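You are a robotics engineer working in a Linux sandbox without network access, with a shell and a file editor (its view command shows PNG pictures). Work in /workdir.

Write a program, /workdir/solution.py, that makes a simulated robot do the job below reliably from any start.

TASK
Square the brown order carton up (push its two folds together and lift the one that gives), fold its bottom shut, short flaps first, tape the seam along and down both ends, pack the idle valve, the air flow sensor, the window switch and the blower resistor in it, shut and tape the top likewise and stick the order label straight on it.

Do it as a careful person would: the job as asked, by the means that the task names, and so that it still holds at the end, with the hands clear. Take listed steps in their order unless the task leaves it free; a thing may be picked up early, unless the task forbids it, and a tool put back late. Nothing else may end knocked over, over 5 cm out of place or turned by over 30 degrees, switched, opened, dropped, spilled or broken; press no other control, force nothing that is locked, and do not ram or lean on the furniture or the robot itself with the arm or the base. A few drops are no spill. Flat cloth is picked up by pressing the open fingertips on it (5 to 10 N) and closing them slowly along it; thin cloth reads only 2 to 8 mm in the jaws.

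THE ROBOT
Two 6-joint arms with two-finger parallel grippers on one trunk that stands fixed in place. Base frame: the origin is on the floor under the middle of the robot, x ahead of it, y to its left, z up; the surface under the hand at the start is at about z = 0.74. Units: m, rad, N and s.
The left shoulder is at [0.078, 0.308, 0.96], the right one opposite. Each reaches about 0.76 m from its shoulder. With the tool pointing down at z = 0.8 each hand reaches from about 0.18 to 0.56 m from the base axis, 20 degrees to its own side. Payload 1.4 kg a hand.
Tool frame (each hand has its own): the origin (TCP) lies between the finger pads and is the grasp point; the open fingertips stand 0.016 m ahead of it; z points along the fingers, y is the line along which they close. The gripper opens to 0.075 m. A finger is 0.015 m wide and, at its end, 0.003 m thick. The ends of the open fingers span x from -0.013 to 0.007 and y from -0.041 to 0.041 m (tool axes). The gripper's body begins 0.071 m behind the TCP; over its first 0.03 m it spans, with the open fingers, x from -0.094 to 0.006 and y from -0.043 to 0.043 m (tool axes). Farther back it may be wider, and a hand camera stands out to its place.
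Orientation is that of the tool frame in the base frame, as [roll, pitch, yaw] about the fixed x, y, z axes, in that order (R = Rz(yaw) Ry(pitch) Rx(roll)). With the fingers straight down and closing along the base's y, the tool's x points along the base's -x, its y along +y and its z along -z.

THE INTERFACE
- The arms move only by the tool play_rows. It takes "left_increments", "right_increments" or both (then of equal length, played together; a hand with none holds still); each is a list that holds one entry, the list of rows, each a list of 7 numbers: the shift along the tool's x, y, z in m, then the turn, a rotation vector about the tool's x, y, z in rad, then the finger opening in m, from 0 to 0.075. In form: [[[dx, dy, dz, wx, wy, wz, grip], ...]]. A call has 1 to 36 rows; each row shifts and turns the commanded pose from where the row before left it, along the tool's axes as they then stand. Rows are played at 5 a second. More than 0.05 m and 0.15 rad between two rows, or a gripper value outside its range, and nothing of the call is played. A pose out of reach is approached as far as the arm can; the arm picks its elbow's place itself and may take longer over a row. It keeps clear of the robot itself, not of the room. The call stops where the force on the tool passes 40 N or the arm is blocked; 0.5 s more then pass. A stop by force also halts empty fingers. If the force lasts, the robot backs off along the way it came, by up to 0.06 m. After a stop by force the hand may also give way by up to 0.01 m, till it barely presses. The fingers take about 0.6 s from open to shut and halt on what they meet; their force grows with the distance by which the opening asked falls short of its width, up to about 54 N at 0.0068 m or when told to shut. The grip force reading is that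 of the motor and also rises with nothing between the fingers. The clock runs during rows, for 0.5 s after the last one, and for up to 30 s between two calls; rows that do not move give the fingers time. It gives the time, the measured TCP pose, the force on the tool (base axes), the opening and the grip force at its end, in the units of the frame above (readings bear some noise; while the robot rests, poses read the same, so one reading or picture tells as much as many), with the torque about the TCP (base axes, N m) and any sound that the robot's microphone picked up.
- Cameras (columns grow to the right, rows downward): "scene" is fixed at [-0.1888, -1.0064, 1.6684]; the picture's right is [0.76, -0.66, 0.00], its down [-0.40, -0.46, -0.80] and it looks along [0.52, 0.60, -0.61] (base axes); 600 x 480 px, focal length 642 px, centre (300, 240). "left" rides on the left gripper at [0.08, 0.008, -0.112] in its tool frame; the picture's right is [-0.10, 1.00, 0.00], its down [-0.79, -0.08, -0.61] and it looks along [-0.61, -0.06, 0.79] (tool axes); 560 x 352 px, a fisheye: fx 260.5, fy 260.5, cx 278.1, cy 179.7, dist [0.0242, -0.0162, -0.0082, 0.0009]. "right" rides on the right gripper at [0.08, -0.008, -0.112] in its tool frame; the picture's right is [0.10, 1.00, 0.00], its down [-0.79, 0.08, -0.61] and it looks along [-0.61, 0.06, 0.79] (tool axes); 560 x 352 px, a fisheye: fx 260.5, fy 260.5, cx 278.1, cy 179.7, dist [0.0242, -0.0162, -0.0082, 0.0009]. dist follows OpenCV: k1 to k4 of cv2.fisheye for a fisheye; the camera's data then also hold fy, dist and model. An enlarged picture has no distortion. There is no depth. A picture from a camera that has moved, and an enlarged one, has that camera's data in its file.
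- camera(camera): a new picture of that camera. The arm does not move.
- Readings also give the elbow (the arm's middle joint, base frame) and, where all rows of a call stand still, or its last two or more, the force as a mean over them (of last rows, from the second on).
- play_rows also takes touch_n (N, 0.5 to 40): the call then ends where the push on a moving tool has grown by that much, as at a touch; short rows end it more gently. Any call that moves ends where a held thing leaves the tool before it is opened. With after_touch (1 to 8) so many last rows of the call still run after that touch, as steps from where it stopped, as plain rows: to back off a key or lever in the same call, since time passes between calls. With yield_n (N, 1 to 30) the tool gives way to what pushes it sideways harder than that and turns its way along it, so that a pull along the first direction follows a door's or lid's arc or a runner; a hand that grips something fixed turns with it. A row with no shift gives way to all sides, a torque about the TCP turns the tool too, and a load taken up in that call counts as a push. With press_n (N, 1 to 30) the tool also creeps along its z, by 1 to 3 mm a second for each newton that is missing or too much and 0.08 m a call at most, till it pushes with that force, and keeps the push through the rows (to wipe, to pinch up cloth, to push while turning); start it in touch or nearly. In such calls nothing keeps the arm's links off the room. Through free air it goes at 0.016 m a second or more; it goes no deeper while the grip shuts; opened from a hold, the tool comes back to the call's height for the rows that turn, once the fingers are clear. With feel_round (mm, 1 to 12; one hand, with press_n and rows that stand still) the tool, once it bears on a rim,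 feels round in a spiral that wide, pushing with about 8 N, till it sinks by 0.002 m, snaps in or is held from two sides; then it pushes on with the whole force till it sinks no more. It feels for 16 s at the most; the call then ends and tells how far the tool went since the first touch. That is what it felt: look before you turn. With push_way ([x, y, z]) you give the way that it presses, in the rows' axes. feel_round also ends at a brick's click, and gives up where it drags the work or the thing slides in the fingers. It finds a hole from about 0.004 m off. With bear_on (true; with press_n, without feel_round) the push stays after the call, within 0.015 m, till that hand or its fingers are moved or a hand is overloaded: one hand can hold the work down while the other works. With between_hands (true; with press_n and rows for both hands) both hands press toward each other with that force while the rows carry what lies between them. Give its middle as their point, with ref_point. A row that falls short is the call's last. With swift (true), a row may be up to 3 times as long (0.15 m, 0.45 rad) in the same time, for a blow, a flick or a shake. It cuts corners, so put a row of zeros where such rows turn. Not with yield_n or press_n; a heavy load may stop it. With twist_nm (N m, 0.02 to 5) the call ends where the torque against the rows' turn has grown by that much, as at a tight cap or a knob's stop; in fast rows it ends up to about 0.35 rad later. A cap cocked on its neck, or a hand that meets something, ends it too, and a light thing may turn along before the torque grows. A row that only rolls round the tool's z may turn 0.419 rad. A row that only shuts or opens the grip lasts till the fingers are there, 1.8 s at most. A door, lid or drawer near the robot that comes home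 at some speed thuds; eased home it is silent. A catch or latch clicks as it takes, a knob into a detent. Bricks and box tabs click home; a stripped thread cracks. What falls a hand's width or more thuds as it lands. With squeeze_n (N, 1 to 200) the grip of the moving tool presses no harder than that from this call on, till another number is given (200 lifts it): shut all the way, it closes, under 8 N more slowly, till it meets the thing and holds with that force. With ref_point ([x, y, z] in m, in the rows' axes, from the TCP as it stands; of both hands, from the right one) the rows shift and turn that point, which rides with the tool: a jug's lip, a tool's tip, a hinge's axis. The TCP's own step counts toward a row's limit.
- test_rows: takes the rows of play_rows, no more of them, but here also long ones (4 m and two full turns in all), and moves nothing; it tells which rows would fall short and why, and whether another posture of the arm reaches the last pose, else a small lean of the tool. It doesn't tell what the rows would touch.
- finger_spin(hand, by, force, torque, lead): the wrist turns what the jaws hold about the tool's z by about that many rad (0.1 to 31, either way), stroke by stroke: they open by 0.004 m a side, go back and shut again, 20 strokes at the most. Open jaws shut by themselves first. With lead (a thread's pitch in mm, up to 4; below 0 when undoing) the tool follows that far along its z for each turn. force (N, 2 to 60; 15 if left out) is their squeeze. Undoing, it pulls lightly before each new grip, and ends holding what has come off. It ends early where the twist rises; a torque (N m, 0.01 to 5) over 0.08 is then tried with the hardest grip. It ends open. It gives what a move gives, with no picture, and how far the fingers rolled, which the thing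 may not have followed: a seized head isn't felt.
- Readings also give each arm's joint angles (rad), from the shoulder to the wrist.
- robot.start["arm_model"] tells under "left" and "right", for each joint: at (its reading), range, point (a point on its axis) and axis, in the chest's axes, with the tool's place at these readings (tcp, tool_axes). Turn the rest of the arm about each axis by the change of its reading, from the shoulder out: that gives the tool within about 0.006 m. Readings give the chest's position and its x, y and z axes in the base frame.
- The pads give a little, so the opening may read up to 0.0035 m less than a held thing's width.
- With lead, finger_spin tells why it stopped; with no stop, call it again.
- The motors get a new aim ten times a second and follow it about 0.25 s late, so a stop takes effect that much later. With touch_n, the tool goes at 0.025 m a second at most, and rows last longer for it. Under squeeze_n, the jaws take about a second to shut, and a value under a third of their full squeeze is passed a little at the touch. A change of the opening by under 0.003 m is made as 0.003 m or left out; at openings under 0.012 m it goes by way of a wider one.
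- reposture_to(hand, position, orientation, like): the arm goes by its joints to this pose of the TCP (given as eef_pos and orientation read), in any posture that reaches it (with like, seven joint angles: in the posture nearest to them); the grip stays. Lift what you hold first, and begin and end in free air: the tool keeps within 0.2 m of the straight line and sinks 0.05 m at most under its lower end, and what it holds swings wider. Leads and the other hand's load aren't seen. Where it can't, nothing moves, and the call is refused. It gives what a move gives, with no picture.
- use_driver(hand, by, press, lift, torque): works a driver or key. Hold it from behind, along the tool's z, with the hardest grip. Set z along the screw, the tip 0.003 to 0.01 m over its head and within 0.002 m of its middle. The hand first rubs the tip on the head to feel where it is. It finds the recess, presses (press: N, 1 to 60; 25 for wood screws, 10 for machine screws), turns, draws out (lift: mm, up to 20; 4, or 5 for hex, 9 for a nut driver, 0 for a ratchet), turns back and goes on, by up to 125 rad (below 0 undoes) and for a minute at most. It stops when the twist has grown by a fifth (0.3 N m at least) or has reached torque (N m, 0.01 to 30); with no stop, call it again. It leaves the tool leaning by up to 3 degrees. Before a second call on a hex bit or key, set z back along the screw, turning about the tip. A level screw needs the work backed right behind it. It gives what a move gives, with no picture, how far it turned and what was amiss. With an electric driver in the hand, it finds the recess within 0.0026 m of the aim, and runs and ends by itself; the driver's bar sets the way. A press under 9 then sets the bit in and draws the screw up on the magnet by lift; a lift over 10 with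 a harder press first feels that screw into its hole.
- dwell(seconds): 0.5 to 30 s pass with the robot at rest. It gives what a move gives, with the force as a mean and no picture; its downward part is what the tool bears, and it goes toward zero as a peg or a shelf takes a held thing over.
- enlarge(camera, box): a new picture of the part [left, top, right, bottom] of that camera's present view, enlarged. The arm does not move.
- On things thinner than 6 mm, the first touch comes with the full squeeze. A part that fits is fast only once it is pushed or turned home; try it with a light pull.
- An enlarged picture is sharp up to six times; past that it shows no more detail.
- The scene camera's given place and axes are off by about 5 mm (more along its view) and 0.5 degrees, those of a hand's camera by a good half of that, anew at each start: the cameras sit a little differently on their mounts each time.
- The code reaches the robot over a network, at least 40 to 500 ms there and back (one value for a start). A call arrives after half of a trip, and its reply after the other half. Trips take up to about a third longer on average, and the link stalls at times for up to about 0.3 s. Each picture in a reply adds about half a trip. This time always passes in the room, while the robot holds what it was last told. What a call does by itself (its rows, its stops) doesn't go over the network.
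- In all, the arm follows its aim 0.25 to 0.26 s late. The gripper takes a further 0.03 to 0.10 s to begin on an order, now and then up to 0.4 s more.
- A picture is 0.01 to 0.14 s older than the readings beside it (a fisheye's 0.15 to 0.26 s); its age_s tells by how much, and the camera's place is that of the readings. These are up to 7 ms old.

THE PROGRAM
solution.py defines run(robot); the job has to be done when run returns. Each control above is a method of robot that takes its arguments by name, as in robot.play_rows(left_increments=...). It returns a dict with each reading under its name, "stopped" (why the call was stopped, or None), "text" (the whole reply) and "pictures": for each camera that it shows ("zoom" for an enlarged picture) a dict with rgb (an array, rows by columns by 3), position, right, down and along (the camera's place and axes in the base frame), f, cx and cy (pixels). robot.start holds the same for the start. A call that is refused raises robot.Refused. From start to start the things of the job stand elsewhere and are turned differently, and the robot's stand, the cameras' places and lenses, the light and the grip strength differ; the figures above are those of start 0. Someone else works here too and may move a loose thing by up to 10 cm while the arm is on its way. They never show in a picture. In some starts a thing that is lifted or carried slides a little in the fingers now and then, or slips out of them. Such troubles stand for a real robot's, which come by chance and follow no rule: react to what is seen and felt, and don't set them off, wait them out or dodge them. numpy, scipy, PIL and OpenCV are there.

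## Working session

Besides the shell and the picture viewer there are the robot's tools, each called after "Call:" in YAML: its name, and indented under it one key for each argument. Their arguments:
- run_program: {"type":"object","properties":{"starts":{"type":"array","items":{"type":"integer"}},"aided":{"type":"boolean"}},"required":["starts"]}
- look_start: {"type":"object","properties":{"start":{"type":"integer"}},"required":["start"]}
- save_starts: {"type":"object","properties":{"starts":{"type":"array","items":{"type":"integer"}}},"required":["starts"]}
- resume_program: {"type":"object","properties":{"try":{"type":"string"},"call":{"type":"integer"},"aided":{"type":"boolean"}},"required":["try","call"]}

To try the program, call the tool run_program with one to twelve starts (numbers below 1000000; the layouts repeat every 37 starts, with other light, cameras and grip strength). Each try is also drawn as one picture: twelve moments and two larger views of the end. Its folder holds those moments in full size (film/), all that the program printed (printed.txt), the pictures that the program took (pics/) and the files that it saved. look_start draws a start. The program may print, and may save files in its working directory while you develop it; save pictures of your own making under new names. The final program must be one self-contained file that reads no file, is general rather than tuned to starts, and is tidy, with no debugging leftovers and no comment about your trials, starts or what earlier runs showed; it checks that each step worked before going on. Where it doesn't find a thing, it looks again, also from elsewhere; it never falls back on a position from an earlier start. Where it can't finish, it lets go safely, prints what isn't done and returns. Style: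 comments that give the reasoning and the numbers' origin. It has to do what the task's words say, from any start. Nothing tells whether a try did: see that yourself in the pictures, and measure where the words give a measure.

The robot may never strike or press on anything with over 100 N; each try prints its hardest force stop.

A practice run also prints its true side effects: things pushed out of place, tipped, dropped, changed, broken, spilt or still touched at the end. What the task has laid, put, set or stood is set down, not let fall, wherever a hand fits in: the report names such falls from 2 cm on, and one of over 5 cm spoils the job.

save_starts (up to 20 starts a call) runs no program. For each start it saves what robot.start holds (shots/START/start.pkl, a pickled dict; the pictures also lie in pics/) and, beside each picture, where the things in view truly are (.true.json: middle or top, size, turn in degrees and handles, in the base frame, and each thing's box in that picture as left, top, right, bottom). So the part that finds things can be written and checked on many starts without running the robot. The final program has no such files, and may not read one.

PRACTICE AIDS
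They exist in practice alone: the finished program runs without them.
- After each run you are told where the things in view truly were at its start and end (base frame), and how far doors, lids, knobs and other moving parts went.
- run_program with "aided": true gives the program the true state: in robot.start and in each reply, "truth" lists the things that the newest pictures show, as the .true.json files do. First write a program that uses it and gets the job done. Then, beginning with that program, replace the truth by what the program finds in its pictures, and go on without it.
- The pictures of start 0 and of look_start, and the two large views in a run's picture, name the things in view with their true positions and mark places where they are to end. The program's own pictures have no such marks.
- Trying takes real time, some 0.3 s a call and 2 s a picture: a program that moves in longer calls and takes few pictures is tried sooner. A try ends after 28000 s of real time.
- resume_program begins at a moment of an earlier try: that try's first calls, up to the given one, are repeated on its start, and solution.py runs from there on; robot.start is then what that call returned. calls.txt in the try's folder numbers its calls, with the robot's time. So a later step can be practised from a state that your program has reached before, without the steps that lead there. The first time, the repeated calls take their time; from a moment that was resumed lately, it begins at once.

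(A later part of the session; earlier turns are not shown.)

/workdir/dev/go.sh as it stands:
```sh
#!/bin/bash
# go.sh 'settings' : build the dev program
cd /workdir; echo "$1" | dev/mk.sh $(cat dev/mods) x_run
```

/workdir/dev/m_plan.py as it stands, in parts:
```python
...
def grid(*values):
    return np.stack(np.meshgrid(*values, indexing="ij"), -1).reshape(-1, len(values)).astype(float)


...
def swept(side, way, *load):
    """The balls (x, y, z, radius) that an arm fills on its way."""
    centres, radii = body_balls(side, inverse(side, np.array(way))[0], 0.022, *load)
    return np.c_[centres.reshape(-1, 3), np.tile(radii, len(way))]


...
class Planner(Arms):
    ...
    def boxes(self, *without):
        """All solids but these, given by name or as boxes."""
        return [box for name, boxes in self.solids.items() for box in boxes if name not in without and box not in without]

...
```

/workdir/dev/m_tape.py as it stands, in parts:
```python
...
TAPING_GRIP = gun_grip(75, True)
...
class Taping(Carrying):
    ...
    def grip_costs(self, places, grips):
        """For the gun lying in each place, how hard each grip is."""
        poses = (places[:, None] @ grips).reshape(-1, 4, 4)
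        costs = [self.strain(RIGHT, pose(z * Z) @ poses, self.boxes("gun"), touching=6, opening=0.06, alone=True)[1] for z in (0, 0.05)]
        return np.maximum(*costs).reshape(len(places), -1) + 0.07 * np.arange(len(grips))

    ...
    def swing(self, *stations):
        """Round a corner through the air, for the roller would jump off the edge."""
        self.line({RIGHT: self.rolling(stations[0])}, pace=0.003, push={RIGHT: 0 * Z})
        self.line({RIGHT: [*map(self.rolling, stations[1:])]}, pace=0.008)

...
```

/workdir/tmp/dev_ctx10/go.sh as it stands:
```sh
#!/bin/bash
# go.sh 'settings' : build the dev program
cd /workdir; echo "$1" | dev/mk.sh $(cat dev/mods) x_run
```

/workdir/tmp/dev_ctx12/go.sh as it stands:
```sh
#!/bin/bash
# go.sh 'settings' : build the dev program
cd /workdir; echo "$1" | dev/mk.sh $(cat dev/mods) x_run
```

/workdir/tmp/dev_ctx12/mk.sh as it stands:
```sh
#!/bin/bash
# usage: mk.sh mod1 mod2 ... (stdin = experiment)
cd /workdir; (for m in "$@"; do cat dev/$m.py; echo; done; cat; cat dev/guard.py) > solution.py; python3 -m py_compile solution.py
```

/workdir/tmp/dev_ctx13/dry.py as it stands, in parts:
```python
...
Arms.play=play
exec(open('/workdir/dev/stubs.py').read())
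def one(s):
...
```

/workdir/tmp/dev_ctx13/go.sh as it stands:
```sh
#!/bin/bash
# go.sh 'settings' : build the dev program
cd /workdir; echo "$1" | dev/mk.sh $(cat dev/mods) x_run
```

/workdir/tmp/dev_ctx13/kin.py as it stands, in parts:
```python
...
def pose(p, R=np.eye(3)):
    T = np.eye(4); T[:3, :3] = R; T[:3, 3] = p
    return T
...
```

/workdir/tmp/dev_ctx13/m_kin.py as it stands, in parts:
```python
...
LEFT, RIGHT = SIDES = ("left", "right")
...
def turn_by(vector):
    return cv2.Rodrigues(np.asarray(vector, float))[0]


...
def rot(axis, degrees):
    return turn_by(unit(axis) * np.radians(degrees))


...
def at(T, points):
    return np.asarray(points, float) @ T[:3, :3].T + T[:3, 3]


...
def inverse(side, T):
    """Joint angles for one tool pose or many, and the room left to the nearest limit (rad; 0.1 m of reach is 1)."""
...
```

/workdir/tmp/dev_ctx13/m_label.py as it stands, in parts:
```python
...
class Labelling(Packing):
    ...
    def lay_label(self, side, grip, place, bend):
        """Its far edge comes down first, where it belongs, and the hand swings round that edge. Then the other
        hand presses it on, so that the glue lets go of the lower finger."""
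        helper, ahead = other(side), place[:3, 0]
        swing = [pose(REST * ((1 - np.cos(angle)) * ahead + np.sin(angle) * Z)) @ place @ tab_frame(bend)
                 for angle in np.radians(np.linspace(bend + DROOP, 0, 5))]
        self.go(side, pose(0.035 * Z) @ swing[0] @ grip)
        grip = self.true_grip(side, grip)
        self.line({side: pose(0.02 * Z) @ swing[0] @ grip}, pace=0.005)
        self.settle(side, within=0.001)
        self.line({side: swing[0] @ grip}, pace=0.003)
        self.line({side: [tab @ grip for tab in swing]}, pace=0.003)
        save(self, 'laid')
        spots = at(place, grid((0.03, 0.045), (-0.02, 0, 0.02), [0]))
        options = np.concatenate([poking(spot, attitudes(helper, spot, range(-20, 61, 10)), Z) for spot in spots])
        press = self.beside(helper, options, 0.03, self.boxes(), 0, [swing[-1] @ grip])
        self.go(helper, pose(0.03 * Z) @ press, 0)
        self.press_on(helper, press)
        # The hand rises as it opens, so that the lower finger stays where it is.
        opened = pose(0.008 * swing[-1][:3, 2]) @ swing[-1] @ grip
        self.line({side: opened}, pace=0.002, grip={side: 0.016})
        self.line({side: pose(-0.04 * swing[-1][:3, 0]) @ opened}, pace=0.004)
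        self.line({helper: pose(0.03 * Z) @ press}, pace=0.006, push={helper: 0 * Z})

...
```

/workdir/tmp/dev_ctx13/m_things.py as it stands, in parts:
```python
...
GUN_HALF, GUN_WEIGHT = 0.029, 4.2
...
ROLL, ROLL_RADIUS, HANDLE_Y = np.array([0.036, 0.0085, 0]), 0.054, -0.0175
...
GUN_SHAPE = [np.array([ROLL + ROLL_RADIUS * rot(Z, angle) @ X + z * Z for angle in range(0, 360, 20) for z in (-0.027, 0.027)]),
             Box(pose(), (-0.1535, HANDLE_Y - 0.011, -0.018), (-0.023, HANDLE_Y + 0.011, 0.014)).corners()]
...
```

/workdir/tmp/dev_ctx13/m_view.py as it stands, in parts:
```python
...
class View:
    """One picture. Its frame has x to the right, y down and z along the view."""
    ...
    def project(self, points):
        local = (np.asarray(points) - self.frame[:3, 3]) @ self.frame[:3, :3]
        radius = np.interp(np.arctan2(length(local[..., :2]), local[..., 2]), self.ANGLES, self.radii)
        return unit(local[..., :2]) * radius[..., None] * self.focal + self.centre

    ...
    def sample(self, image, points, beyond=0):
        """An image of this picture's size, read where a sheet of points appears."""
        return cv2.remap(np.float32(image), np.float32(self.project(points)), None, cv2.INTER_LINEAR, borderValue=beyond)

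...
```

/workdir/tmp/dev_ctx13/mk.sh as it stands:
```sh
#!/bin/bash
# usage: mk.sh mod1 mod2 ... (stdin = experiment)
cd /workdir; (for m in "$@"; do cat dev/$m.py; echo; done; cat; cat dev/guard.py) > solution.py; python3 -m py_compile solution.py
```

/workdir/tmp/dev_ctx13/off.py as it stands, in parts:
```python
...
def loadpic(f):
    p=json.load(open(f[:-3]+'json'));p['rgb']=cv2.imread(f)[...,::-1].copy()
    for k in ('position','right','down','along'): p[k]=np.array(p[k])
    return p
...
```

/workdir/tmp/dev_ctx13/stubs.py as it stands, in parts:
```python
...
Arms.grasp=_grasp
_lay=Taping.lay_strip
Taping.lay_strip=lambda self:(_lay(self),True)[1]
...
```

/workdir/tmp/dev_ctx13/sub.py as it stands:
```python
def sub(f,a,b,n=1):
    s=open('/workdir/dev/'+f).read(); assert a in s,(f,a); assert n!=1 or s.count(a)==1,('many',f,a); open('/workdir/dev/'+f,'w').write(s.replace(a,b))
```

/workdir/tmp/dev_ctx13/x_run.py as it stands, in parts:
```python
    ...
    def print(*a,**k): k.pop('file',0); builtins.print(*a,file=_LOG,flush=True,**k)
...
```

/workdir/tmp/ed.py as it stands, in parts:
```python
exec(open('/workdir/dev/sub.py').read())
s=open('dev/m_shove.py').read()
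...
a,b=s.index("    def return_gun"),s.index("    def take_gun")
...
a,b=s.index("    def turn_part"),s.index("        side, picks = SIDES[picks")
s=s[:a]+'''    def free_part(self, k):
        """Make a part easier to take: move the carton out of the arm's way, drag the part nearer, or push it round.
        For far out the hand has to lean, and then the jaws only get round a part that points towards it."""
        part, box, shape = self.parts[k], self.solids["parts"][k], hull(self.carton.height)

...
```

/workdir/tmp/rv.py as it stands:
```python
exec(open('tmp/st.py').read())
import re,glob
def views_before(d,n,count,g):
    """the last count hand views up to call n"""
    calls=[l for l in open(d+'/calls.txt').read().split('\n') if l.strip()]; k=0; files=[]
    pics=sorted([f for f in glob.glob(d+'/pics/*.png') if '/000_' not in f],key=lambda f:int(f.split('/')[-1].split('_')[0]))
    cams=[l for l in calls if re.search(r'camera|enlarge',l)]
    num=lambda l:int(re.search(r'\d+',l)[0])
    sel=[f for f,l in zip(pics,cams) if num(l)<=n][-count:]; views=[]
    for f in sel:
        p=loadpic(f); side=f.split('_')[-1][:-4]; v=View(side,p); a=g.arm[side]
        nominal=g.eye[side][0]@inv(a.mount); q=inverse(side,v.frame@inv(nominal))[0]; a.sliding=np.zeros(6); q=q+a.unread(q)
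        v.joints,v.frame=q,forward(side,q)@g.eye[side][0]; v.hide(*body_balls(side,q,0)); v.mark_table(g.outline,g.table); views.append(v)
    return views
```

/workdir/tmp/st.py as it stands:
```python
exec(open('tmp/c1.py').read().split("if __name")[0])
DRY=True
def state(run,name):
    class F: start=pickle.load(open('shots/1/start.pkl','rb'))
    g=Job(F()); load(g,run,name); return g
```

```bash
cd /workdir && python3 - <<'E'
exec(open('/workdir/dev/sub.py').read())
sub('m_label.py','self.boxes(), 0, [swing[-1] @ grip])','self.boxes(), 0, swept(side, [swing[-1] @ grip], self.arm[side].load))')
sub('stubs.py',"_lay=Taping.lay_strip","Taping.check_strip=lambda *a:None\n_lay=Taping.lay_strip")
E
sed -n 85,94p dev/m_label.py; cat dev/dry.py | cut -c1-220; nproc; dev/go.sh 'LAST=6' && time python3 dev/dry.py 29 5 -v 2>&1 | sed 's/.*short0/ /' | cut -c1-700
```

```text
        grip = self.true_grip(side, grip)
        self.line({side: pose(0.02 * Z) @ swing[0] @ grip}, pace=0.005)
        self.settle(side, within=0.001)
        self.line({side: swing[0] @ grip}, pace=0.003)
        self.line({side: [tab @ grip for tab in swing]}, pace=0.003)
        save(self, 'laid')
        spots = at(place, grid((0.03, 0.045), (-0.02, 0, 0.02), [0]))
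        options = np.concatenate([poking(spot, attitudes(helper, spot, range(-20, 61, 10)), Z) for spot in spots])
        press = self.beside(helper, options, 0.03, self.boxes(), 0, swept(side, [swing[-1] @ grip], self.arm[side].load))
        self.go(helper, pose(0.03 * Z) @ press, 0)
"""dry.py [starts|all] [-v]: run solution.py on a purely kinematic robot with perception stubbed"""
import os; os.environ['OMP_NUM_THREADS']=os.environ['OPENBLAS_NUM_THREADS']='1'
import pickle,sys,io,contextlib,traceback,time,copy,signal,multiprocessing as mp
src=open('/workdir/solution.py').read(); src=src[:src.index('import os as _os')] if 'import os as _os' in src else src
exec(compile(src,'/workdir/solution.py','exec'))
W=_U(open('/workdir/dev/worlds.pkl','rb')).load()
LOG=[];CLOCK=[0]
def call(self,control,**a):
    CLOCK[0]+=a.get('seconds',0)+.3+sum([.5+.2*len(a[k][0]) for k in a if k.endswith('increments')][:1]); self.readings['clock']=CLOCK[0]
    for h,arm in self.arm.items():
        T=forward(h,arm.q-arm.unread(arm.q)); self.readings[h+'_eef_pos']=T[:3,3]; self.readings[h+'_orientation']=Rotation.from_matrix(T[:3,:3]).as_euler('xyz'); self.readings[h+'_finger_gap']=arm.grip
    return dict(self.readings,stopped=None,text='heard: rip, rip',pictures=dict(self.robot.start['pictures'],zoom=self.robot.start['pictures']['scene']))
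Arms.call=call; save=lambda g,name='',**k:LOG.append('[%s]'%name); TRACE=0
trace=rep=angles=zoomat=hzoom=lambda *a,**k:None
def note(g,side,way,costs): LOG.append('%s%s %.1f'%(sys._getframe(1).f_code.co_name[:6],side[0].upper(),min(costs)))
play0=Arms.play
def play(self,paths,**k):
    for h,p in paths.items():
        q,m=inverse(h,forward(h,np.array(p)))
        if m.min()<.0: LOG.append('LOW(%s %s %.2f)'%([f.name for f in traceback.extract_stack() if f.name not in ('play','line','stay','go')][-1],h[0],m.min()))
    return play0(self,paths,**k)
Arms.play=play
exec(open('/workdir/dev/stubs.py').read())
def one(s):
    class Fake:
        start=pickle.load(open('/workdir/shots/%d/start.pkl'%s,'rb')); world=copy.deepcopy(W[s])
        class Refused(Exception): pass
    LOG.clear();CLOCK[0]=41;t=time.time();out=io.StringIO();signal.signal(signal.SIGALRM,lambda *a:1/0);signal.alarm(500)
    try:
        with contextlib.redirect_stdout(out): run(Fake())
        end='ok'
    except Failed as e: end='FAILED '+str(e)+' in '+'>'.join(f.name for f in traceback.extract_tb(e.__traceback__)[2:])
    except Exception: end=traceback.format_exc()[-400:]
    signal.alarm(0)
    log=LOG if '-v' in sys.argv else [l for l in LOG if not l.split()[-1].replace('.','').replace('-','').isdigit() and l[0]!='[' or l[0]!='[' and float(l.split()[-1])>float(os.environ.get('OVER',2))]
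    return '%d: %s => %s (sim %.0f cpu %.0f)'%(s,', '.join(log),end,CLOCK[0],time.time()-t)+('\n'+out.getvalue() if '-p' in sys.argv else '')
if __name__=='__main__':
    a=[x for x in sys.argv[1:] if x[0]!='-']; starts=range(37) if a==['all'] else [int(x) for x in a] or [12]
    with mp.Pool(2) as p:
        for r in p.imap(one,starts): print(r,flush=True)
2
 ], strokeR 0.1, besideL 0.8, strokeR 0.3, [s5], workplR 3.7, lay_guR 0.6, shift_R 0.2, [ready0], besideL 0.4, hold_fR 0.0, besideL 1.4, [s6] => ok (sim 516 cpu 33)
 ], strokeR 0.0, besideL 0.9, strokeR 0.3, [s5], DRAG1:14, dragR 0.2, lay_guR 0.0, shift_R 0.0, [ready0], besideL 0.3, hold_fR 0.0, besideL 0.9, [s6], MISSED(left arm cannot reach in worker>one>let_go) => ok (sim 557 cpu 32)
real	0m33.781s
user	1m1.193s
sys	0m3.217s
```

```bash
cd /workdir && grep SAVED runs/082_start66/log.txt | tr '\n' ';'; dev/go.sh "RESUME=('082_start66','short0'); FIRST=4; LAST=6
def FIX(g):
    g.fold_long_flap(RIGHT); g.carton.folded[NEAR]=85"
```

```text
SAVED found after call 29 t=52;SAVED s2 after call 29 t=52;SAVED s3 after call 72 t=194;SAVED s4 after call 88 t=240;SAVED short0 after call 125 t=335;SAVED s5 after call 152 t=401;SAVED gun0 after call 200 t=506;SAVED held0 after call 206 t=518;
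```

Call:
resume_program:
  try: "082_start66"
  call: 125
  aided: true

```text
start 66: the program ran to its end; ended at 2234 s after 848 calls; force stops 1, the hardest at 40 N; side effects: none; picture: runs/088_start66/film.png
truly, at the start (base frame, m): brown order carton middle [0.499, -0.179, 0.734], turned -76.0 degrees; idle valve middle [0.757, -0.128, 0.75], turned 103.0 degrees; brown order carton inside top [0.456, -0.189, 0.821], turned -76.0 degrees; air flow sensor middle [0.597, 0.058, 0.745], turned 2.0 degrees; window switch middle [0.475, 0.014, 0.748], turned -21.0 degrees; blower resistor middle [0.468, 0.131, 0.747], turned -107.0 degrees; order label middle [0.759, 0.041, 0.808], turned -128.0 degrees; brown order carton left bottom flap middle [0.404, -0.165, 0.741], turned to 0.0 degrees (shut 90.0, open 0.0); brown order carton front bottom flap middle [0.408, -0.201, 0.734], turned to 0.0 degrees (shut 90.0, open 0.0); brown order carton left wall middle [0.491, -0.144, 0.741], turned to 2.0 degrees (shut 90.0, open 0.0); brown order carton back bottom flap middle [0.448, -0.366, 0.744], turned to 0.0 degrees (shut 90.0, open 0.0); brown order carton left top flap middle [0.578, -0.123, 0.741], turned to 0.0 degrees (shut 90.0, open 0.0); brown order carton back wall middle [0.539, -0.344, 0.744], turned to 178.0 degrees (shut 90.0, open 0.0); brown order carton front top flap middle [0.59, -0.157, 0.734], turned to 0.0 degrees (shut 90.0, open 0.0); brown order carton back top flap middle [0.63, -0.322, 0.744], turned to 0.0 degrees (shut 90.0, open 0.0)
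truly, at the end (base frame, m): brown order carton middle [0.376, -0.274, 0.869], turned -22.0 degrees; idle valve middle [0.757, -0.128, 0.75], turned 103.0 degrees; brown order carton inside top [0.409, -0.194, 0.913], turned -22.0 degrees; air flow sensor middle [0.597, 0.058, 0.745], turned 2.0 degrees; window switch middle [0.475, 0.014, 0.748], turned -21.0 degrees; blower resistor middle [0.468, 0.131, 0.747], turned -107.0 degrees; order label middle [0.759, 0.041, 0.808], turned -128.0 degrees; brown order carton front bottom flap middle [0.388, -0.245, 0.949], turned to 46.8 degrees (shut 90.0, open 0.0); brown order carton left bottom flap middle [0.337, -0.165, 0.917], turned to 87.6 degrees (shut 90.0, open 0.0); brown order carton right bottom flap middle [0.483, -0.223, 0.914], turned to 91.6 degrees (shut 90.0, open 0.0); brown order carton back bottom flap middle [0.43, -0.146, 0.945], turned to 53.5 degrees (shut 90.0, open 0.0); brown order carton left wall middle [0.297, -0.148, 0.869], turned to 89.3 degrees (shut 90.0, open 0.0); brown order carton front top flap middle [0.378, -0.27, 0.775], turned to 6.1 degrees (shut 90.0, open 0.0); brown order carton right wall middle [0.523, -0.24, 0.869], turned to 89.3 degrees (shut 90.0, open 0.0)
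truly, parts that move: brown order carton left bottom flap turns from 90 (shut) to 0 (open) degrees: 0 at the start, 0 to 119.5 on the way, 87.6 at the end; brown order carton front bottom flap turns from 90 (shut) to 0 (open) degrees: 0 at the start, -1.5 to 90.3 on the way, 46.8 at the end; brown order carton left wall turns from 90 (shut) to 0 (open) degrees: 2 at the start, 2 to 135 on the way, 89.3 at the end; brown order carton back bottom flap turns from 90 (shut) to 0 (open) degrees: 0 at the start, -8.5 to 90.4 on the way, 53.5 at the end; brown order carton left top flap turns from 90 (shut) to 0 (open) degrees: 0 at the start, -0.8 to 0 on the way, -0.8 at the end; brown order carton back wall turns from 90 (shut) to 0 (open) degrees: 178 at the start, 45 to 178 on the way, 90.7 at the end; brown order carton front top flap turns from 90 (shut) to 0 (open) degrees: 0 at the start, -2.6 to 17.9 on the way, 6.1 at the end; brown order carton back top flap turns from 90 (shut) to 0 (open) degrees: 0 at the start, -3.5 to 8 on the way, 0.8 at the end
FAILED step 5 the carton cannot be brought within reach
```

```bash
cd /workdir && cat > dev/sl.sh <<'E'
#!/bin/bash
# sl.sh rundir [from-step] [to-step]: compact log
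awk "/^== ${2:-[0-9]+} /,/^== ${3:-99} /" $1/log.txt | grep -v "rivals\|^  File\|^    [ a-z~^]" | cut -c1-${W:-170} | sed 's/gun-true None//; s/gap 0.021[789] //; s/heard: //; s/ shear / sh /; s/; the commanded.*//' | tr -s ' ' | sed 's/\. / /g; s/\.\]/]/g; s/\[ /[/g' | tr '\n' '|'; echo
E
chmod +x dev/sl.sh; dev/sl.sh runs/088_start66
```

```text
== 4 folding the bottom [139] t=368|stroke_flap right[0.34] [(28, 69, -15), (24, 69, -19), (15, 69, -23), (9, 69, -20), (1, 67, -23), (9, 45, -23)]| r 0.0 err [-3 -5 -1] [7 -1 6]| r 15 err [-2 -5 -2] [7 0 9]| r 30 err [5 1 3] [-3 4 11]| r 50 err [-5 -3 -14] [2 0 12]| r 70 err [2 -3 -11] [1 3 17]| r 88 err [-9 10 -2] [-2 2 8]| seen [150] t=395 match 0.961 [0.469 -0.206 0.857] yaw -51.5 sh -0.2 moved [-4 -11] | true bbf=50 fbf=47 lbf=88 rbf=93 lw=89 [-6 -18 -12] -1.6|SAVED s5 after call 150 t=395|== 5 taping the bottom [150] t=395| work cost 5.1|workplace right[3.5] [(63, 55, -23)]|shove left[0 1040.72 1017.34] [(30, -15, 100)]| shove from [0.469 -0.206] -52 to [0.487 -0.229] -52 goal [0.5 -0.225] -50| seen [159] t=421 match 0.972 [0.487 -0.237 0.857] yaw -52.5 sh -2.7 moved [0 -8] | true bbf=50 fbf=47 lbf=88 rbf=93 lw=89 [-6 -27 -12] -3.6| work cost 3.6|workplace right[3.47] [(63, 55, -23)]| gun [166] match 0.95 [0.573 -0.699 0.75 ] -11 [-31 -29 -11] -1.1|lay_gun_ready right[0.57] [(4, 14, 106)]|shift_gun right[0.21] [(39, 24, -26)]| handle 0.56 1154.4851| [176] roller [555 -155 -131] F [1 -0 -8] | r down 0.0217 err [-2 3 4] [-0 1 -2]| gun [188] match 0.96 [0.476 -0.661 0.75 ] 20 [-31 -22 -11] -3.6|SAVED ready0 after call 188 t=477|beside left[0.39 1063.76] [(50, -1, 1)]|hold_flaps right[0] [(57, 48, 17), (55, 50, 15), (48, 49, 12), (43, 35, 4)]| r 30 err [-19 -3 -44] [2 0 8]| r 50 err [-17 2 -31] [4 2 7]| r 70 err [-13 3 -21]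 [-1 4 12]| r 88 err [-16 12 -4] [-0 0 10]| l hold err [3 -7 3] [-1 3 20]| l alone err [3 -8 4] [-1 2 21]| seen [204] t=514 match 0.977 [0.457 -0.259 0.857] yaw -50.9 sh -0.8 moved [-30 -22] | true fbf=63 rbf=92 lw=89 [-6 -21 -11] -2.9| handle 0.62 1083.3302| [214] roller [420 -121 -125] F [0 0 -7] | >> [219] rip| [219] roller [130 -2 -41] F [12 2 -3] | >> [220] rip| [220] roller [127 -3 -16] F [12 1 -2] | [224] roller [114 -0 17] F [3 1 5] | [225] roller [53 -3 18] F [3 1 4] | >> [226] snap|MISSED the tape has not taken| r down 0.0217 err [-0 1 5] [-1 1 -3]| gun [245] match 0.97 [0.481 -0.66 0.75 ] 22 [-27 -24 -11] -0.7| seen [248] t=616 match 0.933 [0.449 -0.252 0.857] yaw -46.8 sh 0.7 moved [-5 5] | true bbf=54 fbf=42 lbf=87 rbf=92 lw=89 [-8 -18 -12] -2.2| work cost 7.5|workplace right[3.55] [(63, 55, -23)]|shove right[0 1065.35 1024.27] [(14, 21, 80)]| shove from [0.449 -0.252] -47 to [0.493 -0.21 ] -47 goal [0.5 -0.225] -50| seen [256] t=634 match 0.961 [0.491 -0.219 0.857] yaw -48.5 sh -0.0 moved [-2 -8] | true bbf=53 fbf=42 lbf=87 rbf=92 lw=89 [-5 -24 -12] -1.8| work cost 3.1|workplace right[3.45] [(63, 55, -23)]| gun [262] match 0.97 [0.48 -0.659 0.75 ] 22 [-28 -23 -11] -1.3|SAVED ready0_262 after call 262 t=647|beside left[0.39 1038.4 ] [(48, -17, 15)]|hold_flaps right[0] [(60, 37, 30), (59, 39, 29), (53, 39, 26), (47, 23, 18)]| r 30 err [-30 2 -50] [2 0 6]| r 50 err [-28 6 -38] [4 3 6]| r 70 err [-22 10 -21] [-2 4 11]| r 88 err [-21 15 -4] [-2 0 11]| l hold err [7 -9 4] [0 -0 21]| l alone err [8 -10 3] [-2 2 20]| seen [278] t=683 match 0.997 [0.458 -0.243 0.857] yaw -48.6 sh -0.3 moved [-33 -24] | true fbf=48 rbf=92 lw=90 [-6 -22 -12] -4.9| handle 0.61 1132.7985| [289] roller [422 -142 -126] F [-0 0 -6] | >> [296] rip| [297] roller [130 -1 -36] F [11 2 -3] | >>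 [298] rip| [298] roller [126 -4 -11] F [12 2 -2] | [302] roller [110 -4 13] F [4 1 5] | [303] roller [45 -4 14] F [4 1 3] | >> [304] snap|MISSED the tape has not taken| r down 0.0217 err [3 3 10] [-1 -1 -2]| gun [324] match 0.96 [0.483 -0.659 0.75 ] 24 [-27 -25 -11] -1.2| seen [327] t=791 match 0.972 [0.457 -0.226 0.857] yaw -54.6 sh -2.2 moved [2 13] | true bbf=50 fbf=38 lbf=87 rbf=92 lw=89 [-4 -15 -12] -2.4| work cost 6.2|workplace right[3.53] [(63, 55, -23)]|shove right[0 1054.76 1026.01] [(14, 20, 82)]| shove from [0.457 -0.226] -55 to [0.481 -0.208] -50 goal [0.5 -0.225] -50| seen [335] t=809 match 0.981 [0.494 -0.227 0.857] yaw -47.9 sh -3.3 moved [13 -19] | true bbf=50 fbf=38 lbf=87 rbf=92 lw=89 [8 -35 -12] -1.5| work cost 3.1|workplace right[3.44] [(63, 55, -23)]| gun [341] match 0.98 [0.481 -0.657 0.75 ] 23 [-29 -23 -11] -1.9|SAVED ready0_341 after call 341 t=822|beside left[0.39 1044.66] [(50, 3, -2)]|hold_flaps right[0] [(57, 48, 18), (56, 50, 16), (48, 49, 12), (43, 35, 5)]| r 30 err [-26 1 -46] [1 -1 6]| r 50 err [-24 -1 -39] [6 1 5]| r 70 err [-20 3 -23] [-1 3 12]| r 88 err [-21 12 -0] [-1 1 10]| l hold err [8 -5 5] [-1 0 20]| l alone err [8 -5 5] [-0 -0 19]| seen [357] t=858 match 0.996 [0.441 -0.244 0.857] yaw -57.8 sh -1.3 moved [-53 -16] | true fbf=48 rbf=92 ftf=4 lw=90 [-11 -21 -11] -6.2| handle 0.65 1081.1721| [368] roller [448 -59 -109] F [10 1 -5] | [376] roller [132 1 -40] F [12 2 -3] | [377] roller [131 -3 -18] F [10 3 -5] | [381] roller [114 2 13] F [2 2 4] | [382] roller [48 -0 15] F [4 2 3] |MISSED the tape has not taken| r down 0.0217 err [3 2 5] [-0 -1 -1]| gun [403] match 0.96 [0.487 -0.659 0.75 ] 25 [-26 -24 -11] -1.1| seen [406] t=966 match 0.964 [0.441 -0.241 0.857] yaw -58.1 sh -1.8 moved [-6 -0] | true bbf=53 fbf=40 lbf=87 rbf=92 ftf=3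 lw=90 [-6 -15 -12] -2.6| work cost 8.2|workplace right[3.59] [(63, 55, -23)]|shove right[0 1082.16 1023.17] [(14, 21, 80)]| shove from [0.441 -0.241] -58 to [0.482 -0.212] -50 goal [0.5 -0.225] -50| seen [414] t=986 match 0.982 [0.496 -0.234 0.857] yaw -47.5 sh -5.1 moved [14 -22] | true bbf=53 fbf=40 lbf=87 rbf=92 lw=89 [9 -38 -12] -1.6| work cost 3.1|workplace right[3.45] [(63, 55, -23)]| gun [420] match 0.98 [0.484 -0.657 0.75 ] 24 [-29 -22 -11] -1.8|SAVED ready0_420 after call 420 t=998|beside left[0.39 1063.58] [(50, 3, -3)]|hold_flaps right[0] [(30, 65, -9), (26, 66, -13), (23, 66, -17), (24, 53, -28)]| r 30 err [-16 -4 -35] [-1 0 3]| r 50 err [-8 -2 -36] [7 -1 4]| r 70 err [-4 0 -21] [5 1 10]| r 88 err [-14 13 -4] [3 1 12]| l hold err [10 -5 4] [-1 2 21]| l alone err [12 -4 3] [-0 2 21]| seen [436] t=1033 match 0.951 [0.486 -0.246 0.857] yaw -51.5 sh -12.5 moved [-10 -11] | true fbf=38 rbf=92 ftf=9 lw=88 [11 -32 -11] -6.1| handle 0.69 1041.0044| [446] roller [406 -126 -121] F [-0 1 -7] | [453] roller [112 -1 -48] F [10 3 -2] | [454] roller [112 -4 -24] F [12 4 -3] | [458] roller [129 -19 -6] F [3 1 -2] | [459] roller [97 -29 -6] F [11 2 -2] |MISSED the tape has not taken| r down 0.0217 err [-0 0 8] [-2 1 -0]| gun [480] match 0.97 [0.485 -0.66 0.75 ] 25 [-28 -25 -11] -2.1| seen [483] t=1138 match 0.954 [0.428 -0.215 0.857] yaw -54.0 sh -3.3 moved [-43 24] | true bbf=54 fbf=37 lbf=88 rbf=92 ftf=3 lw=88 [-5 -15 -12] -2.5| work cost 11.3|workplace right[3.59] [(63, 55, -23)]|shove right[0 1082.73 1061 ] [(29, 7, 88)]| shove from [0.428 -0.215] -54 to [0.469 -0.185] -54 goal [0.5 -0.225] -50| seen [491] t=1158 match 0.992 [0.465 -0.196 0.857] yaw -56.1 sh -0.3 moved [-3 -11] | true bbf=53 fbf=37 lbf=88 rbf=92 lw=88 [-2 -20 -12] -3.4| work cost 6.0|workplace right[3.54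] [(63, 55, -23)]|shove left[0 1061 1013.51] [(30, -15, 100)]| shove from [0.465 -0.196] -56 to [0.495 -0.236] -50 goal [0.5 -0.225] -50| seen [500] t=1183 match 0.943 [0.501 -0.256 0.857] yaw -45.2 sh -4.9 moved [6 -20] | true bbf=53 fbf=37 lbf=88 rbf=92 lw=88 [-4 -28 -12] -3.6| work cost 3.4|workplace right[3.51] [(63, 55, -23)]| gun [507] match 0.96 [0.485 -0.66 0.75 ] 25 [-28 -25 -11] -1.8|lay_gun_ready right[0.6] [(4, 14, 106)]|shift_gun right[0.56] [(10, 44, -76)]| handle -0.17 1026.6771|MISSED the tape gun has been moved| seen [519] t=1227 match 0.988 [0.515 -0.261 0.857] yaw -47.3 sh -9.4 moved [13 -5] | true bbf=53 fbf=37 lbf=88 rbf=92 lw=88 [9 -33 -12] -5.7| work cost 3.4|workplace right[3.51] [(63, 55, -23)]| gun [525] match 0.96 [0.486 -0.659 0.75 ] 25 [-27 -24 -11] -1.8|lay_gun_ready right[0.5] [(4, 14, 106)]|shift_gun right[0.46] [(10, 44, -76)]| handle -0.15 1061.1492|MISSED the tape gun has been moved| seen [537] t=1264 match 0.987 [0.517 -0.264 0.857] yaw -47.4 sh -12.1 moved [2 -3] | true bbf=53 fbf=37 lbf=88 rbf=92 lw=88 [12 -35 -12] -5.8| work cost 3.6|workplace right[3.52] [(63, 55, -23)]| gun [543] match 0.97 [0.485 -0.661 0.75 ] 25 [-28 -26 -11] -2.0|lay_gun_ready right[0.56] [(4, 14, 106)]|shift_gun right[0.52] [(10, 44, -76)]| handle -0.14 1110.6951|MISSED the tape gun has been moved| seen [555] t=1301 match 0.988 [0.518 -0.263 0.857] yaw -47.0 sh -10.8 moved [0 1] | true bbf=53 fbf=37 lbf=88 rbf=92 lw=88 [12 -34 -12] -5.4| work cost 3.7|workplace right[3.52] [(63, 55, -23)]| gun [561] match 0.96 [0.486 -0.659 0.75 ] 25 [-27 -24 -11] -1.5|lay_gun_ready right[0.66] [(4, 14, 106)]|shift_gun right[0.62] [(10, 44, -76)]| handle -0.09 1103.3446| [571] gap 0.0220 roller [365 -175 -119] F [-0 0 -7] | r down 0.0220 err [-0 -1 3] [0 0 -2]| gun [583] match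 0.96 [0.475 -0.662 0.75 ] 20 [-31 -21 -11] -3.3|SAVED ready0_583 after call 583 t=1349|beside left[0.53 1081.43] [(55, 4, -3)]|hold_flaps right[0] [(31, 64, -8), (27, 65, -12), (19, 64, -16), (20, 51, -18)]| r 30 err [-10 -11 -45] [4 -1 3]| r 50 err [-4 -10 -40] [8 -1 3]| r 70 err [1 -6 -24] [-6 5 10]| r 88 err [-6 6 -7] [-5 2 12]| l hold err [9 -2 3] [-1 1 21]| l alone err [9 -2 3] [0 0 21]| seen [599] t=1383 match 0.847 [0.493 -0.263 0.857] yaw -45.6 sh -1.4 moved [-24 -1] | true fbf=37 rbf=92 ftf=7 lw=88 [-5 -24 -12] -3.3| seen [602] t=1388 match 0.944 [0.495 -0.267 0.857] yaw -45.5 sh 0.3 moved [-22 -4] | true fbf=37 rbf=92 lw=88 [-3 -26 -12] -2.3| handle 0.59 1099.1719| [612] roller [375 -187 -123] F [-0 0 -7] | [620] roller [125 -2 -35] F [14 3 -2] | [621] roller [125 -2 -12] F [13 3 -4] | [625] roller [111 -6 16] F [4 2 5] | [626] roller [48 -6 17] F [3 1 5] |MISSED the tape has not taken| r down 0.0217 err [-0 4 5] [-3 1 -2]| gun [645] match 0.97 [0.482 -0.661 0.75 ] 21 [-27 -23 -11] -0.6| seen [646] t=1483 match 0.969 [0.477 -0.254 0.857] yaw -42.8 sh -0.1 moved [-15 9] | true bbf=54 fbf=46 lbf=88 rbf=92 lw=89 [-7 -17 -12] -2.9| work cost 4.7|workplace right[3.53] [(63, 55, -23)]| gun [652] match 0.97 [0.482 -0.661 0.75 ] 21 [-27 -23 -11] -1.3|SAVED ready0_652 after call 652 t=1495|beside left[0.39 1066.99] [(50, 1, -1)]|hold_flaps right[0] [(44, 58, -1), (41, 59, -4), (39, 61, -7), (36, 46, -12)]| r 30 err [-16 -5 -44] [1 1 7]| r 50 err [-13 -5 -35] [6 2 4]| r 70 err [-9 -2 -16] [5 0 18]| r 88 err [-14 7 0] [0 1 10]| l hold err [12 -2 5] [-1 0 20]| l alone err [12 -2 5] [-2 1 20]| seen [668] t=1529 match 0.982 [0.456 -0.289 0.857] yaw -44.7 sh -0.2 moved [-21 -35] | true fbf=45 rbf=92 btf=3 lw=89 [-7 -22 -11] -2.5| handle 0.57 1124.0691| [679] roller [383 -138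 -124] F [-0 0 -8] | [687] roller [129 -0 -41] F [13 2 -2] | [688] roller [124 -1 -16] F [13 1 -1] | [692] roller [108 1 12] F [2 -0 4] | [693] roller [49 -4 13] F [4 1 5] |MISSED the tape has not taken| r down 0.0217 err [2 1 16] [-1 -0 0]| >> [703] right hand out of reach, approached as far as the arm can: row 1 (row 1: the arm can't take that pose from this posture; short by 0.0 m and 0.052 rad)| gun [711] match 0.95 [0.483 -0.661 0.75 ] 20 [-27 -24 -11] -0.7| seen [714] t=1635 match 0.981 [0.447 -0.28 0.857] yaw -47.9 sh -1.2 moved [-4 4] | true bbf=50 fbf=47 lbf=87 rbf=92 ftf=5 lw=90 [-17 -19 -12] -3.5| work cost 8.0|workplace right[3.59] [(63, 55, -23)]|shove right[0 1082.48 1011.7 ] [(14, 21, 79)]| shove from [0.447 -0.28 ] -48 to [0.506 -0.227] -48 goal [0.5 -0.225] -50| seen [722] t=1657 match 0.985 [0.508 -0.242 0.857] yaw -55.8 sh 0.8 moved [2 -16] | true bbf=50 fbf=47 lbf=87 rbf=92 ftf=4 lw=90 [0 -19 -12] -0.8| work cost 3.6|workplace right[3.49] [(63, 55, -23)]| gun [728] match 0.97 [0.481 -0.662 0.75 ] 19 [-29 -25 -11] -1.7|SAVED ready0_728 after call 728 t=1669|beside left[0.44 1056.35] [(50, 4, -3)]|hold_flaps right[0] [(57, 47, 18), (56, 49, 16), (49, 48, 13), (49, 35, -3)]| r 30 err [-25 8 -63] [3 -1 13]| r 50 err [-21 8 -42] [4 0 14]| r 70 err [-9 16 -22] [2 5 22]| r 88 err [-15 25 -4] [2 4 25]| l hold err [16 2 1] [-1 4 21]| l alone err [17 0 3] [0 2 20]| seen [742] t=1703 match 0.951 [0.489 -0.257 0.857] yaw -54.0 sh -0.4 moved [-19 -14] | true fbf=71 rbf=92 ftf=18 lw=89 [-2 -21 -10] -2.7| handle 0.64 978.5142| [753] roller [399 -116 -162] F [10 0 -6] | [761] roller [128 -7 -79] F [11 2 -4] | [762] gap 0.0220 roller [125 -2 -48] F [12 3 -3] | >> [766] rip| [766] roller [134 -23 -30] F [4 -0 -2] | >> [767] stopped in row 18 (left hand): the force on the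 tool passed its limit at 40 N (the readings are from after the stop)|MISSED stopped in row 18 (left hand): the force on the tool passed its limit at 40 N (the readings are from after the stop)| >> [768] snap| r down 0.0217 err [7 -10 24] [-0 -1 -2]| gun [787] match 0.96 [0.497 -0.682 0.75 ] 24 [-29 -24 -11] -1.6| seen [788] t=1803 match 0.980 [0.487 -0.255 0.857] yaw -46.9 sh 0.0 moved [-4 -7] | true bbf=54 fbf=48 rbf=92 ftf=7 lw=88 [31 -60 -11] -0.6| work cost 4.0|workplace right[3.5] [(63, 55, -23)]| gun [794] match 0.97 [0.496 -0.682 0.75 ] 23 [-30 -24 -11] -2.7| draw in: 9.1 to 0.5, reach 0.1 [0 0.025 0 ]|drag right[0.09 1025 ] [(25, -1, -43), (25, -2, -42), (25, -2, -41)]| r there err [-4 20 -8] [4 -6 10]| gun [809] match 0.99 [0.484 -0.627 0.75 ] 22 [-28 -22 -11] -2.9|lay_gun_ready right[0.23] [(4, 14, 106)]|shift_gun right[0.21] [(15, 43, -69)]| handle 0.13 828.46295| [819] gap 0.0220 roller [366 -145 -130] F [0 1 -6] | r down 0.0220 err [1 2 -2] [-1 -1 -1]| gun [831] match 0.96 [0.48 -0.656 0.75 ] 19 [-30 -22 -11] -2.7|SAVED ready0_831 after call 831 t=1880|beside left[0.39 1052.86] [(50, -4, 3)]|hold_flaps right[0] [(57, 48, 17), (55, 50, 15), (48, 50, 11), (42, 35, 4)]| r 30 err [-23 -8 -51] [2 0 7]| r 50 err [-20 -5 -44] [6 1 5]| r 70 err [-12 2 -21] [-3 4 10]| r 88 err [-16 5 -5] [-0 1 11]| l hold err [27 -6 15] [-6 6 1]| l alone err [26 -7 16] [-5 5 1]| seen [847] t=1918 match 0.964 [0.428 -0.231 0.857] yaw -50.7 sh -3.6 moved [-59 24] | true fbf=48 rbf=92 ftf=16 lw=88 [-7 -15 -11] -4.3| handle 0.61 1078.7489| [858] roller [466 -109 -117] F [1 0 -7] | [865] roller [60 -7 -45] F [6 2 -3] | [866] roller [51 -6 -19] F [5 2 -3] | [870] roller [83 -30 -23] F [1 0 -2] | [871] roller [47 -44 -33] F [10 3 -2] |MISSED the tape has not taken| r down 0.0217 err [4 -7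 15] [1 0 -3]| gun [892] match 0.97 [0.482 -0.667 0.75 ] 20 [-28 -25 -11] -1.9| seen [895] t=2028 match 0.949 [0.315 -0.16 0.857] yaw -61.3 sh 1.8 moved [-98 64] | true bbf=53 fbf=47 lbf=87 rbf=92 ftf=8 lw=90 [1 -25 -2] -9.0| work cost 73.4|workplace right[3.87] [(63, 55, -23)]|shove right[0.02 1226.02 1181.36] [(16, 39, -99)]| shove from [0.315 -0.16 ] -61 to [0.394 -0.117] -61 goal [0.5 -0.225] -50| seen [905] t=2062 match 0.994 [0.377 -0.113 0.857] yaw -57.8 sh 0.2 moved [-17 3] | true bbf=53 fbf=47 lbf=87 rbf=92 ftf=5 lw=90 [-7 -15 -12] -1.6| work cost 47.2|workplace right[3.79] [(63, 55, -23)]|shove left[0 1186.41 1114.15] [(30, 5, 92)]| shove from [0.377 -0.113] -58 to [0.429 -0.174] -40 goal [0.5 -0.225] -50| seen [915] t=2095 match 0.967 [0.393 -0.214 0.857] yaw -22.2 sh -7.3 moved [-36 -40] | true bbf=52 fbf=47 lbf=87 rbf=92 ftf=6 lw=90 [-5 -34 -11] -0.3| work cost 18.1|workplace right[3.78] [(63, 55, -23)]|shove left[0 1180.02 1067.02] [(26, 21, 62)]| shove from [0.393 -0.214] -22 to [0.469 -0.261] -42 goal [0.5 -0.225] -50| seen [922] t=2112 match 0.938 [0.39 -0.208 0.857] yaw -24.6 sh -0.8 moved [-80 53] | true bbf=54 fbf=47 lbf=88 rbf=92 ftf=6 lw=89 [-7 -22 -12] -2.9| work cost 19.9|workplace right[3.78] [(63, 55, -23)]|shove left[0 1177.9 1062.89] [(26, 21, 62)]| shove from [0.39 -0.208] -25 to [0.464 -0.258] -45 goal [0.5 -0.225] -50| seen [929] t=2129 match 0.942 [0.398 -0.214 0.857] yaw -23.9 sh -0.8 moved [-66 44] | true bbf=54 fbf=47 lbf=88 rbf=92 ftf=6 lw=89 [-7 -23 -12] -1.5| work cost 16.9|workplace right[3.76] [(63, 55, -23)]|shove left[0 1170.75 1068.2 ] [(26, 21, 63)]| shove from [0.398 -0.214] -24 to [0.465 -0.257] -42 goal [0.5 -0.225] -50| seen [936] t=2146 match 0.944 [0.4 -0.216 0.857] yaw -22.0 sh 0.6 moved [-65 41] | true bbf=54 fbf=47 lbf=88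 rbf=92 ftf=6 lw=89 [-7 -24 -12] 0.3| work cost 16.0|workplace right[3.77] [(63, 55, -23)]|shove left[0 1173.25 1070.15] [(26, 21, 63)]| shove from [0.4 -0.216] -22 to [0.469 -0.256] -40 goal [0.5 -0.225] -50| seen [943] t=2163 match 0.945 [0.402 -0.217 0.857] yaw -22.3 sh 0.4 moved [-67 39] | true bbf=54 fbf=47 lbf=88 rbf=92 ftf=6 lw=89 [-6 -24 -12] -0.1| work cost 15.7|workplace right[3.76] [(63, 55, -23)]|shove left[0 1171.24 1069.88] [(26, 21, 63)]| shove from [0.402 -0.217] -22 to [0.47 -0.258] -40 goal [0.5 -0.225] -50| seen [950] t=2179 match 0.943 [0.403 -0.217 0.857] yaw -23.4 sh -0.0 moved [-68 41] | true bbf=54 fbf=47 lbf=88 rbf=92 ftf=6 lw=89 [-6 -23 -12] -1.4| work cost 15.6|workplace right[3.76] [(63, 55, -23)]|shove left[0 1167.33 1067.49] [(26, 21, 63)]| shove from [0.403 -0.217] -23 to [0.47 -0.259] -41 goal [0.5 -0.225] -50| seen [957] t=2196 match 0.941 [0.404 -0.217 0.857] yaw -23.0 sh -0.1 moved [-67 42] | true bbf=54 fbf=47 lbf=88 rbf=92 ftf=6 lw=89 [-6 -23 -12] -0.7| work cost 15.2|workplace right[3.76] [(63, 55, -23)]|shove left[0 1167.17 1067.5 ] [(26, 21, 63)]| shove from [0.404 -0.217] -23 to [0.472 -0.258] -41 goal [0.5 -0.225] -50| seen [964] t=2213 match 0.942 [0.403 -0.217 0.857] yaw -23.3 sh -0.4 moved [-69 41] | true bbf=54 fbf=47 lbf=88 rbf=92 ftf=6 lw=89 [-7 -23 -12] -0.9|Traceback (most recent call last):|<run_path>.Failed: the carton cannot be brought within reach|| t=2232.4 bbf=54 fbf=47 lbf=88 rbf=92 ftf=6 lw=89 box [0.41 -0.194 0.869] yaw -22.3 z [-0 -0 -1]|
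```

```bash
cd /workdir && dev/go.sh '' && cat > tmp/g3.py <<'E'
exec(open('tmp/rv.py').read())
import builtins
d='runs/088_start66'
for st in ('ready0','ready0_262','ready0_341','ready0_420','ready0_583','ready0_652','ready0_728','ready0_831'):
    g=state(d[5:],st); q,room=inverse(RIGHT,g.gun@TAPING_GRIP); print(st,np.degrees(q).round(),room.round(2),g.grip_costs(g.gun[None],TAPING_GRIP[None]).round(1))
g=state('082_start81','found')
print(open('runs/082_start81/log.txt').read()[300:900])
E
python3 tmp/g3.py; ls runs/088_start66/hand*; python3 - <<'E'
import cv2,glob,numpy as np
f=sorted(glob.glob('/workdir/runs/088_start66/hand*.png'))[1:9]+sorted(glob.glob('/workdir/runs/088_start66/hand*.png'))[10:14]
I=[cv2.resize(cv2.imread(x),None,fx=.55,fy=.55) for x in f]
cv2.imwrite('/workdir/tmp/a.png',np.vstack([np.hstack(I[0::2]),np.hstack(I[1::2])]))
E
```

```text
ready0 [-55.  72.  49.  56.  15. 105.] 0.23 [[0.]]
ready0_262 [-55.  73.  46.  57.  15. 104.] 0.2 [[0.1]]
ready0_341 [-55.  74.  44.  59.  15. 103.] 0.18 [[0.2]]
ready0_420 [-55.  76.  39.  62.  15. 102.] 0.12 [[0.9]]
ready0_583 [-56.  71.  50.  55.  14. 105.] 0.22 [[0.]]
ready0_652 [-55.  73.  46.  57.  15. 105.] 0.2 [[0.1]]
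ready0_728 [-55.  72.  49.  55.  14. 106.] 0.2 [[0.]]
ready0_831 [-55.  70.  53.  53.  14. 106.] 0.2 [[0.]]
draw in: 8.8 to 1.4, reach 0.4 [-0.1  0.   0. ]
drag right[   0.43 1100.  ] [(55, -4, -27), (45, -2, -28), (35, 0, -31)]
   >> [44] stopped in row 8 (right hand): the force on the tool passed its limit at 101 N (the readings are from after the stop); the commanded pose is now the measured one
MISSED stopped in row 8 (right hand): the force on the tool passed its limit at 101 N (the readings are from after the stop); the commanded pose is now the measured one
  gun match 0.96 [ 0.631 -0.685  0.76 ] [ 5.  7. -6.] 2.3
  draw in: 8.8 to 1.4, reach 0.4 [-0.1  0.   0. ]
drag right[   0.43 1100.  ] [
runs/088_start66/hand0174.png
runs/088_start66/hand0212.png
runs/088_start66/hand0216.png
runs/088_start66/hand0287.png
runs/088_start66/hand0294.png
runs/088_start66/hand0366.png
runs/088_start66/hand0373.png
runs/088_start66/hand0444.png
runs/088_start66/hand0450.png
runs/088_start66/hand0569.png
runs/088_start66/hand0610.png
runs/088_start66/hand0617.png
runs/088_start66/hand0677.png
runs/088_start66/hand0684.png
runs/088_start66/hand0751.png
runs/088_start66/hand0758.png
runs/088_start66/hand0817.png
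runs/088_start66/hand0856.png
runs/088_start66/hand0862.png
```

View /workdir/tmp/a.png

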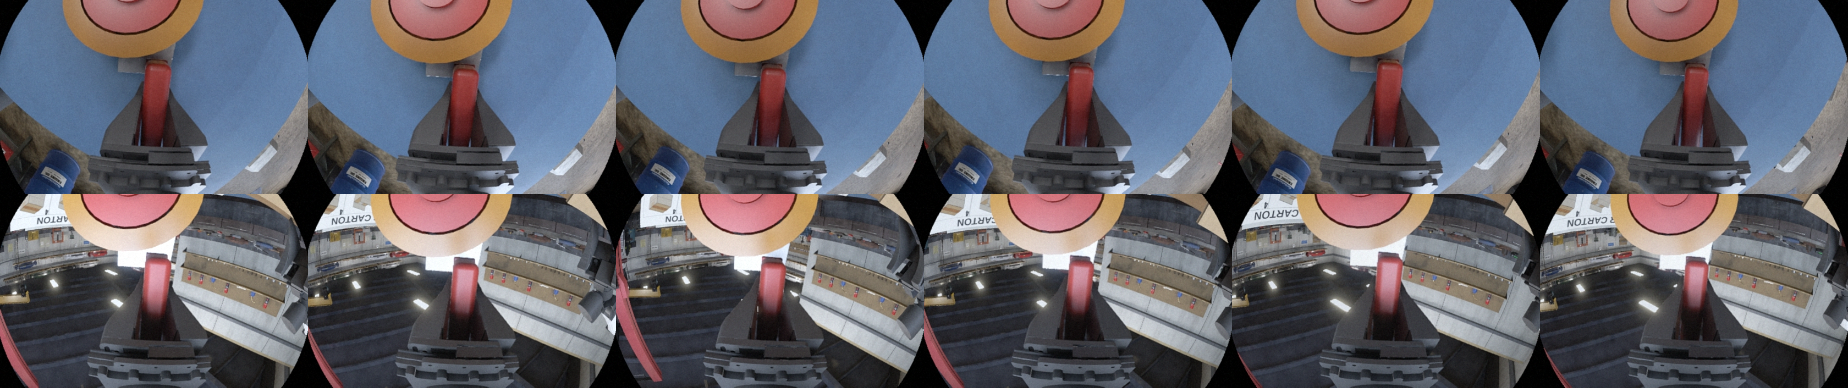

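```bash
cd /workdir && cat > tmp/g4.py <<'E'
exec(open('tmp/rv.py').read())
d='runs/088_start66'; g=state(d[5:],'ready0')
p=loadpic(sorted(glob.glob(d+'/pics/*right.png'))[-1])
RING=np.array([ROLL+.0375*rot(Z,a)@X+GUN_HALF*Z for a in range(95,266,4)])
I=[]
for f in sorted(glob.glob(d+'/hand*.png')):
    p['rgb']=cv2.imread(f)[...,::-1]; v=View(RIGHT,p); v.frame=TAPING_GRIP@g.eye[RIGHT][0]
    dark=cv2.blur(cv2.morphologyEx(v.light,cv2.MORPH_BLACKHAT,np.ones((9,9))),(3,3))
    S=grid(*[np.linspace(-.014,.014,29)]*3); t=time.time(); sc=v.sample(dark,RING+S[:,None]).mean(1); k=sc.argmax()
    # 6 dof
    m=lambda x:at(pose(x[:3]*.001+ROLL+GUN_HALF*Z,turn_by(np.r_[x[3:],0]*.0175)),RING-ROLL-GUN_HALF*Z)
    r=minimize(lambda x:-v.sample(dark,m(x)[None]).mean(),np.r_[S[k]*1000,0,0],method='Nelder-Mead',options=dict(initial_simplex=np.r_[S[k]*1000,0,0]+np.vstack([np.zeros(5),2*np.eye(5)])))
    print(f[-8:-4],(S[k]*1000).round(),sc[k].round(2),r.x.round(1),-r.fun.round(2))
    o=v.rgb[:200,100:420,::-1].copy()
    for c in v.project(RING+S[k])-(100,0): cv2.circle(o,tuple(np.int32(c.round())),1,(0,255,0),-1)
    for a,b in ((1,5),(3,7),(5,7)): cv2.polylines(o,[np.int32(v.project(np.linspace(GUN_SHAPE[1][a],GUN_SHAPE[1][b],9))-(100,0))],False,(0,255,255))
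    I.append(o)
cv2.imwrite('tmp/a.png',np.hstack(I[1:3]+I[5:7]))
E
python3 tmp/g4.py
```

```text
0174 [-7.  3. -9.] 0.04 [-7.2  3.  -8.   0.4 -2.1] 0.04
0212 [ 7.  1. -6.] 1.01 [ 7.4  0.7 -4.8  0.1  1.1] 1.1
0216 [ 7.  1. -6.] 0.96 [ 7.5  0.7 -4.8 -0.2  0.8] 1.08
0287 [ 3.  0. -5.] 1.13 [ 3.2  0.1 -5.3  0.3  1.2] 1.17
0294 [ 3.  0. -5.] 1.09 [ 3.3  0.2 -5.1 -0.8  1.8] 1.17
0366 [ 3.  0. -8.] 1.12 [ 3.   0.1 -8.9 -0.1  2.1] 1.14
0373 [ 3.  0. -8.] 1.11 [ 3.1  0.2 -8.9 -0.3  1.9] 1.14
0444 [ 4.  1. -9.] 1.12 [ 3.9  0.9 -9.6  0.1  1.2] 1.14
0450 [  4.   1. -13.] 0.96 [  4.4   0.4 -10.7  -0.6   1.7] 1.1
0569 [  1. -10. -11.] 0.03 [  0.5  -9.9 -14.8   3.2   8.9] 0.04
0610 [ 8.  1. -7.] 1.01 [ 7.7  0.9 -8.4  1.2  1.1] 1.1
0617 [ 8.  1. -9.] 1.04 [ 8.1  0.6 -9.3  1.8  1.8] 1.1
0677 [  3.   0. -14.] 0.85 [  2.4   0.4 -18.7   0.    1.8] 1.11
0684 [  3.   0. -14.] 0.84 [  2.6   0.3 -19.5  -0.3   3.5] 1.09
0751 [10.  2.  1.] 0.94 [9.7 1.6 0.4 1.8 3.3] 1.03
0758 [10.  1.  2.] 1.01 [10.1  0.9  2.8  0.1  0.5] 1.01
0817 [  0. -14.  -4.] 0.03 [ -0.2 -13.7  -5.8  -1.7   6. ] 0.03
0856 [ 4.  1. -7.] 1.03 [ 4.6  0.8 -6.2  1.6  1.3] 1.16
0862 [ 5.  1. -6.] 1.04 [ 4.8  0.5 -6.8  1.2  2.9] 1.14
```

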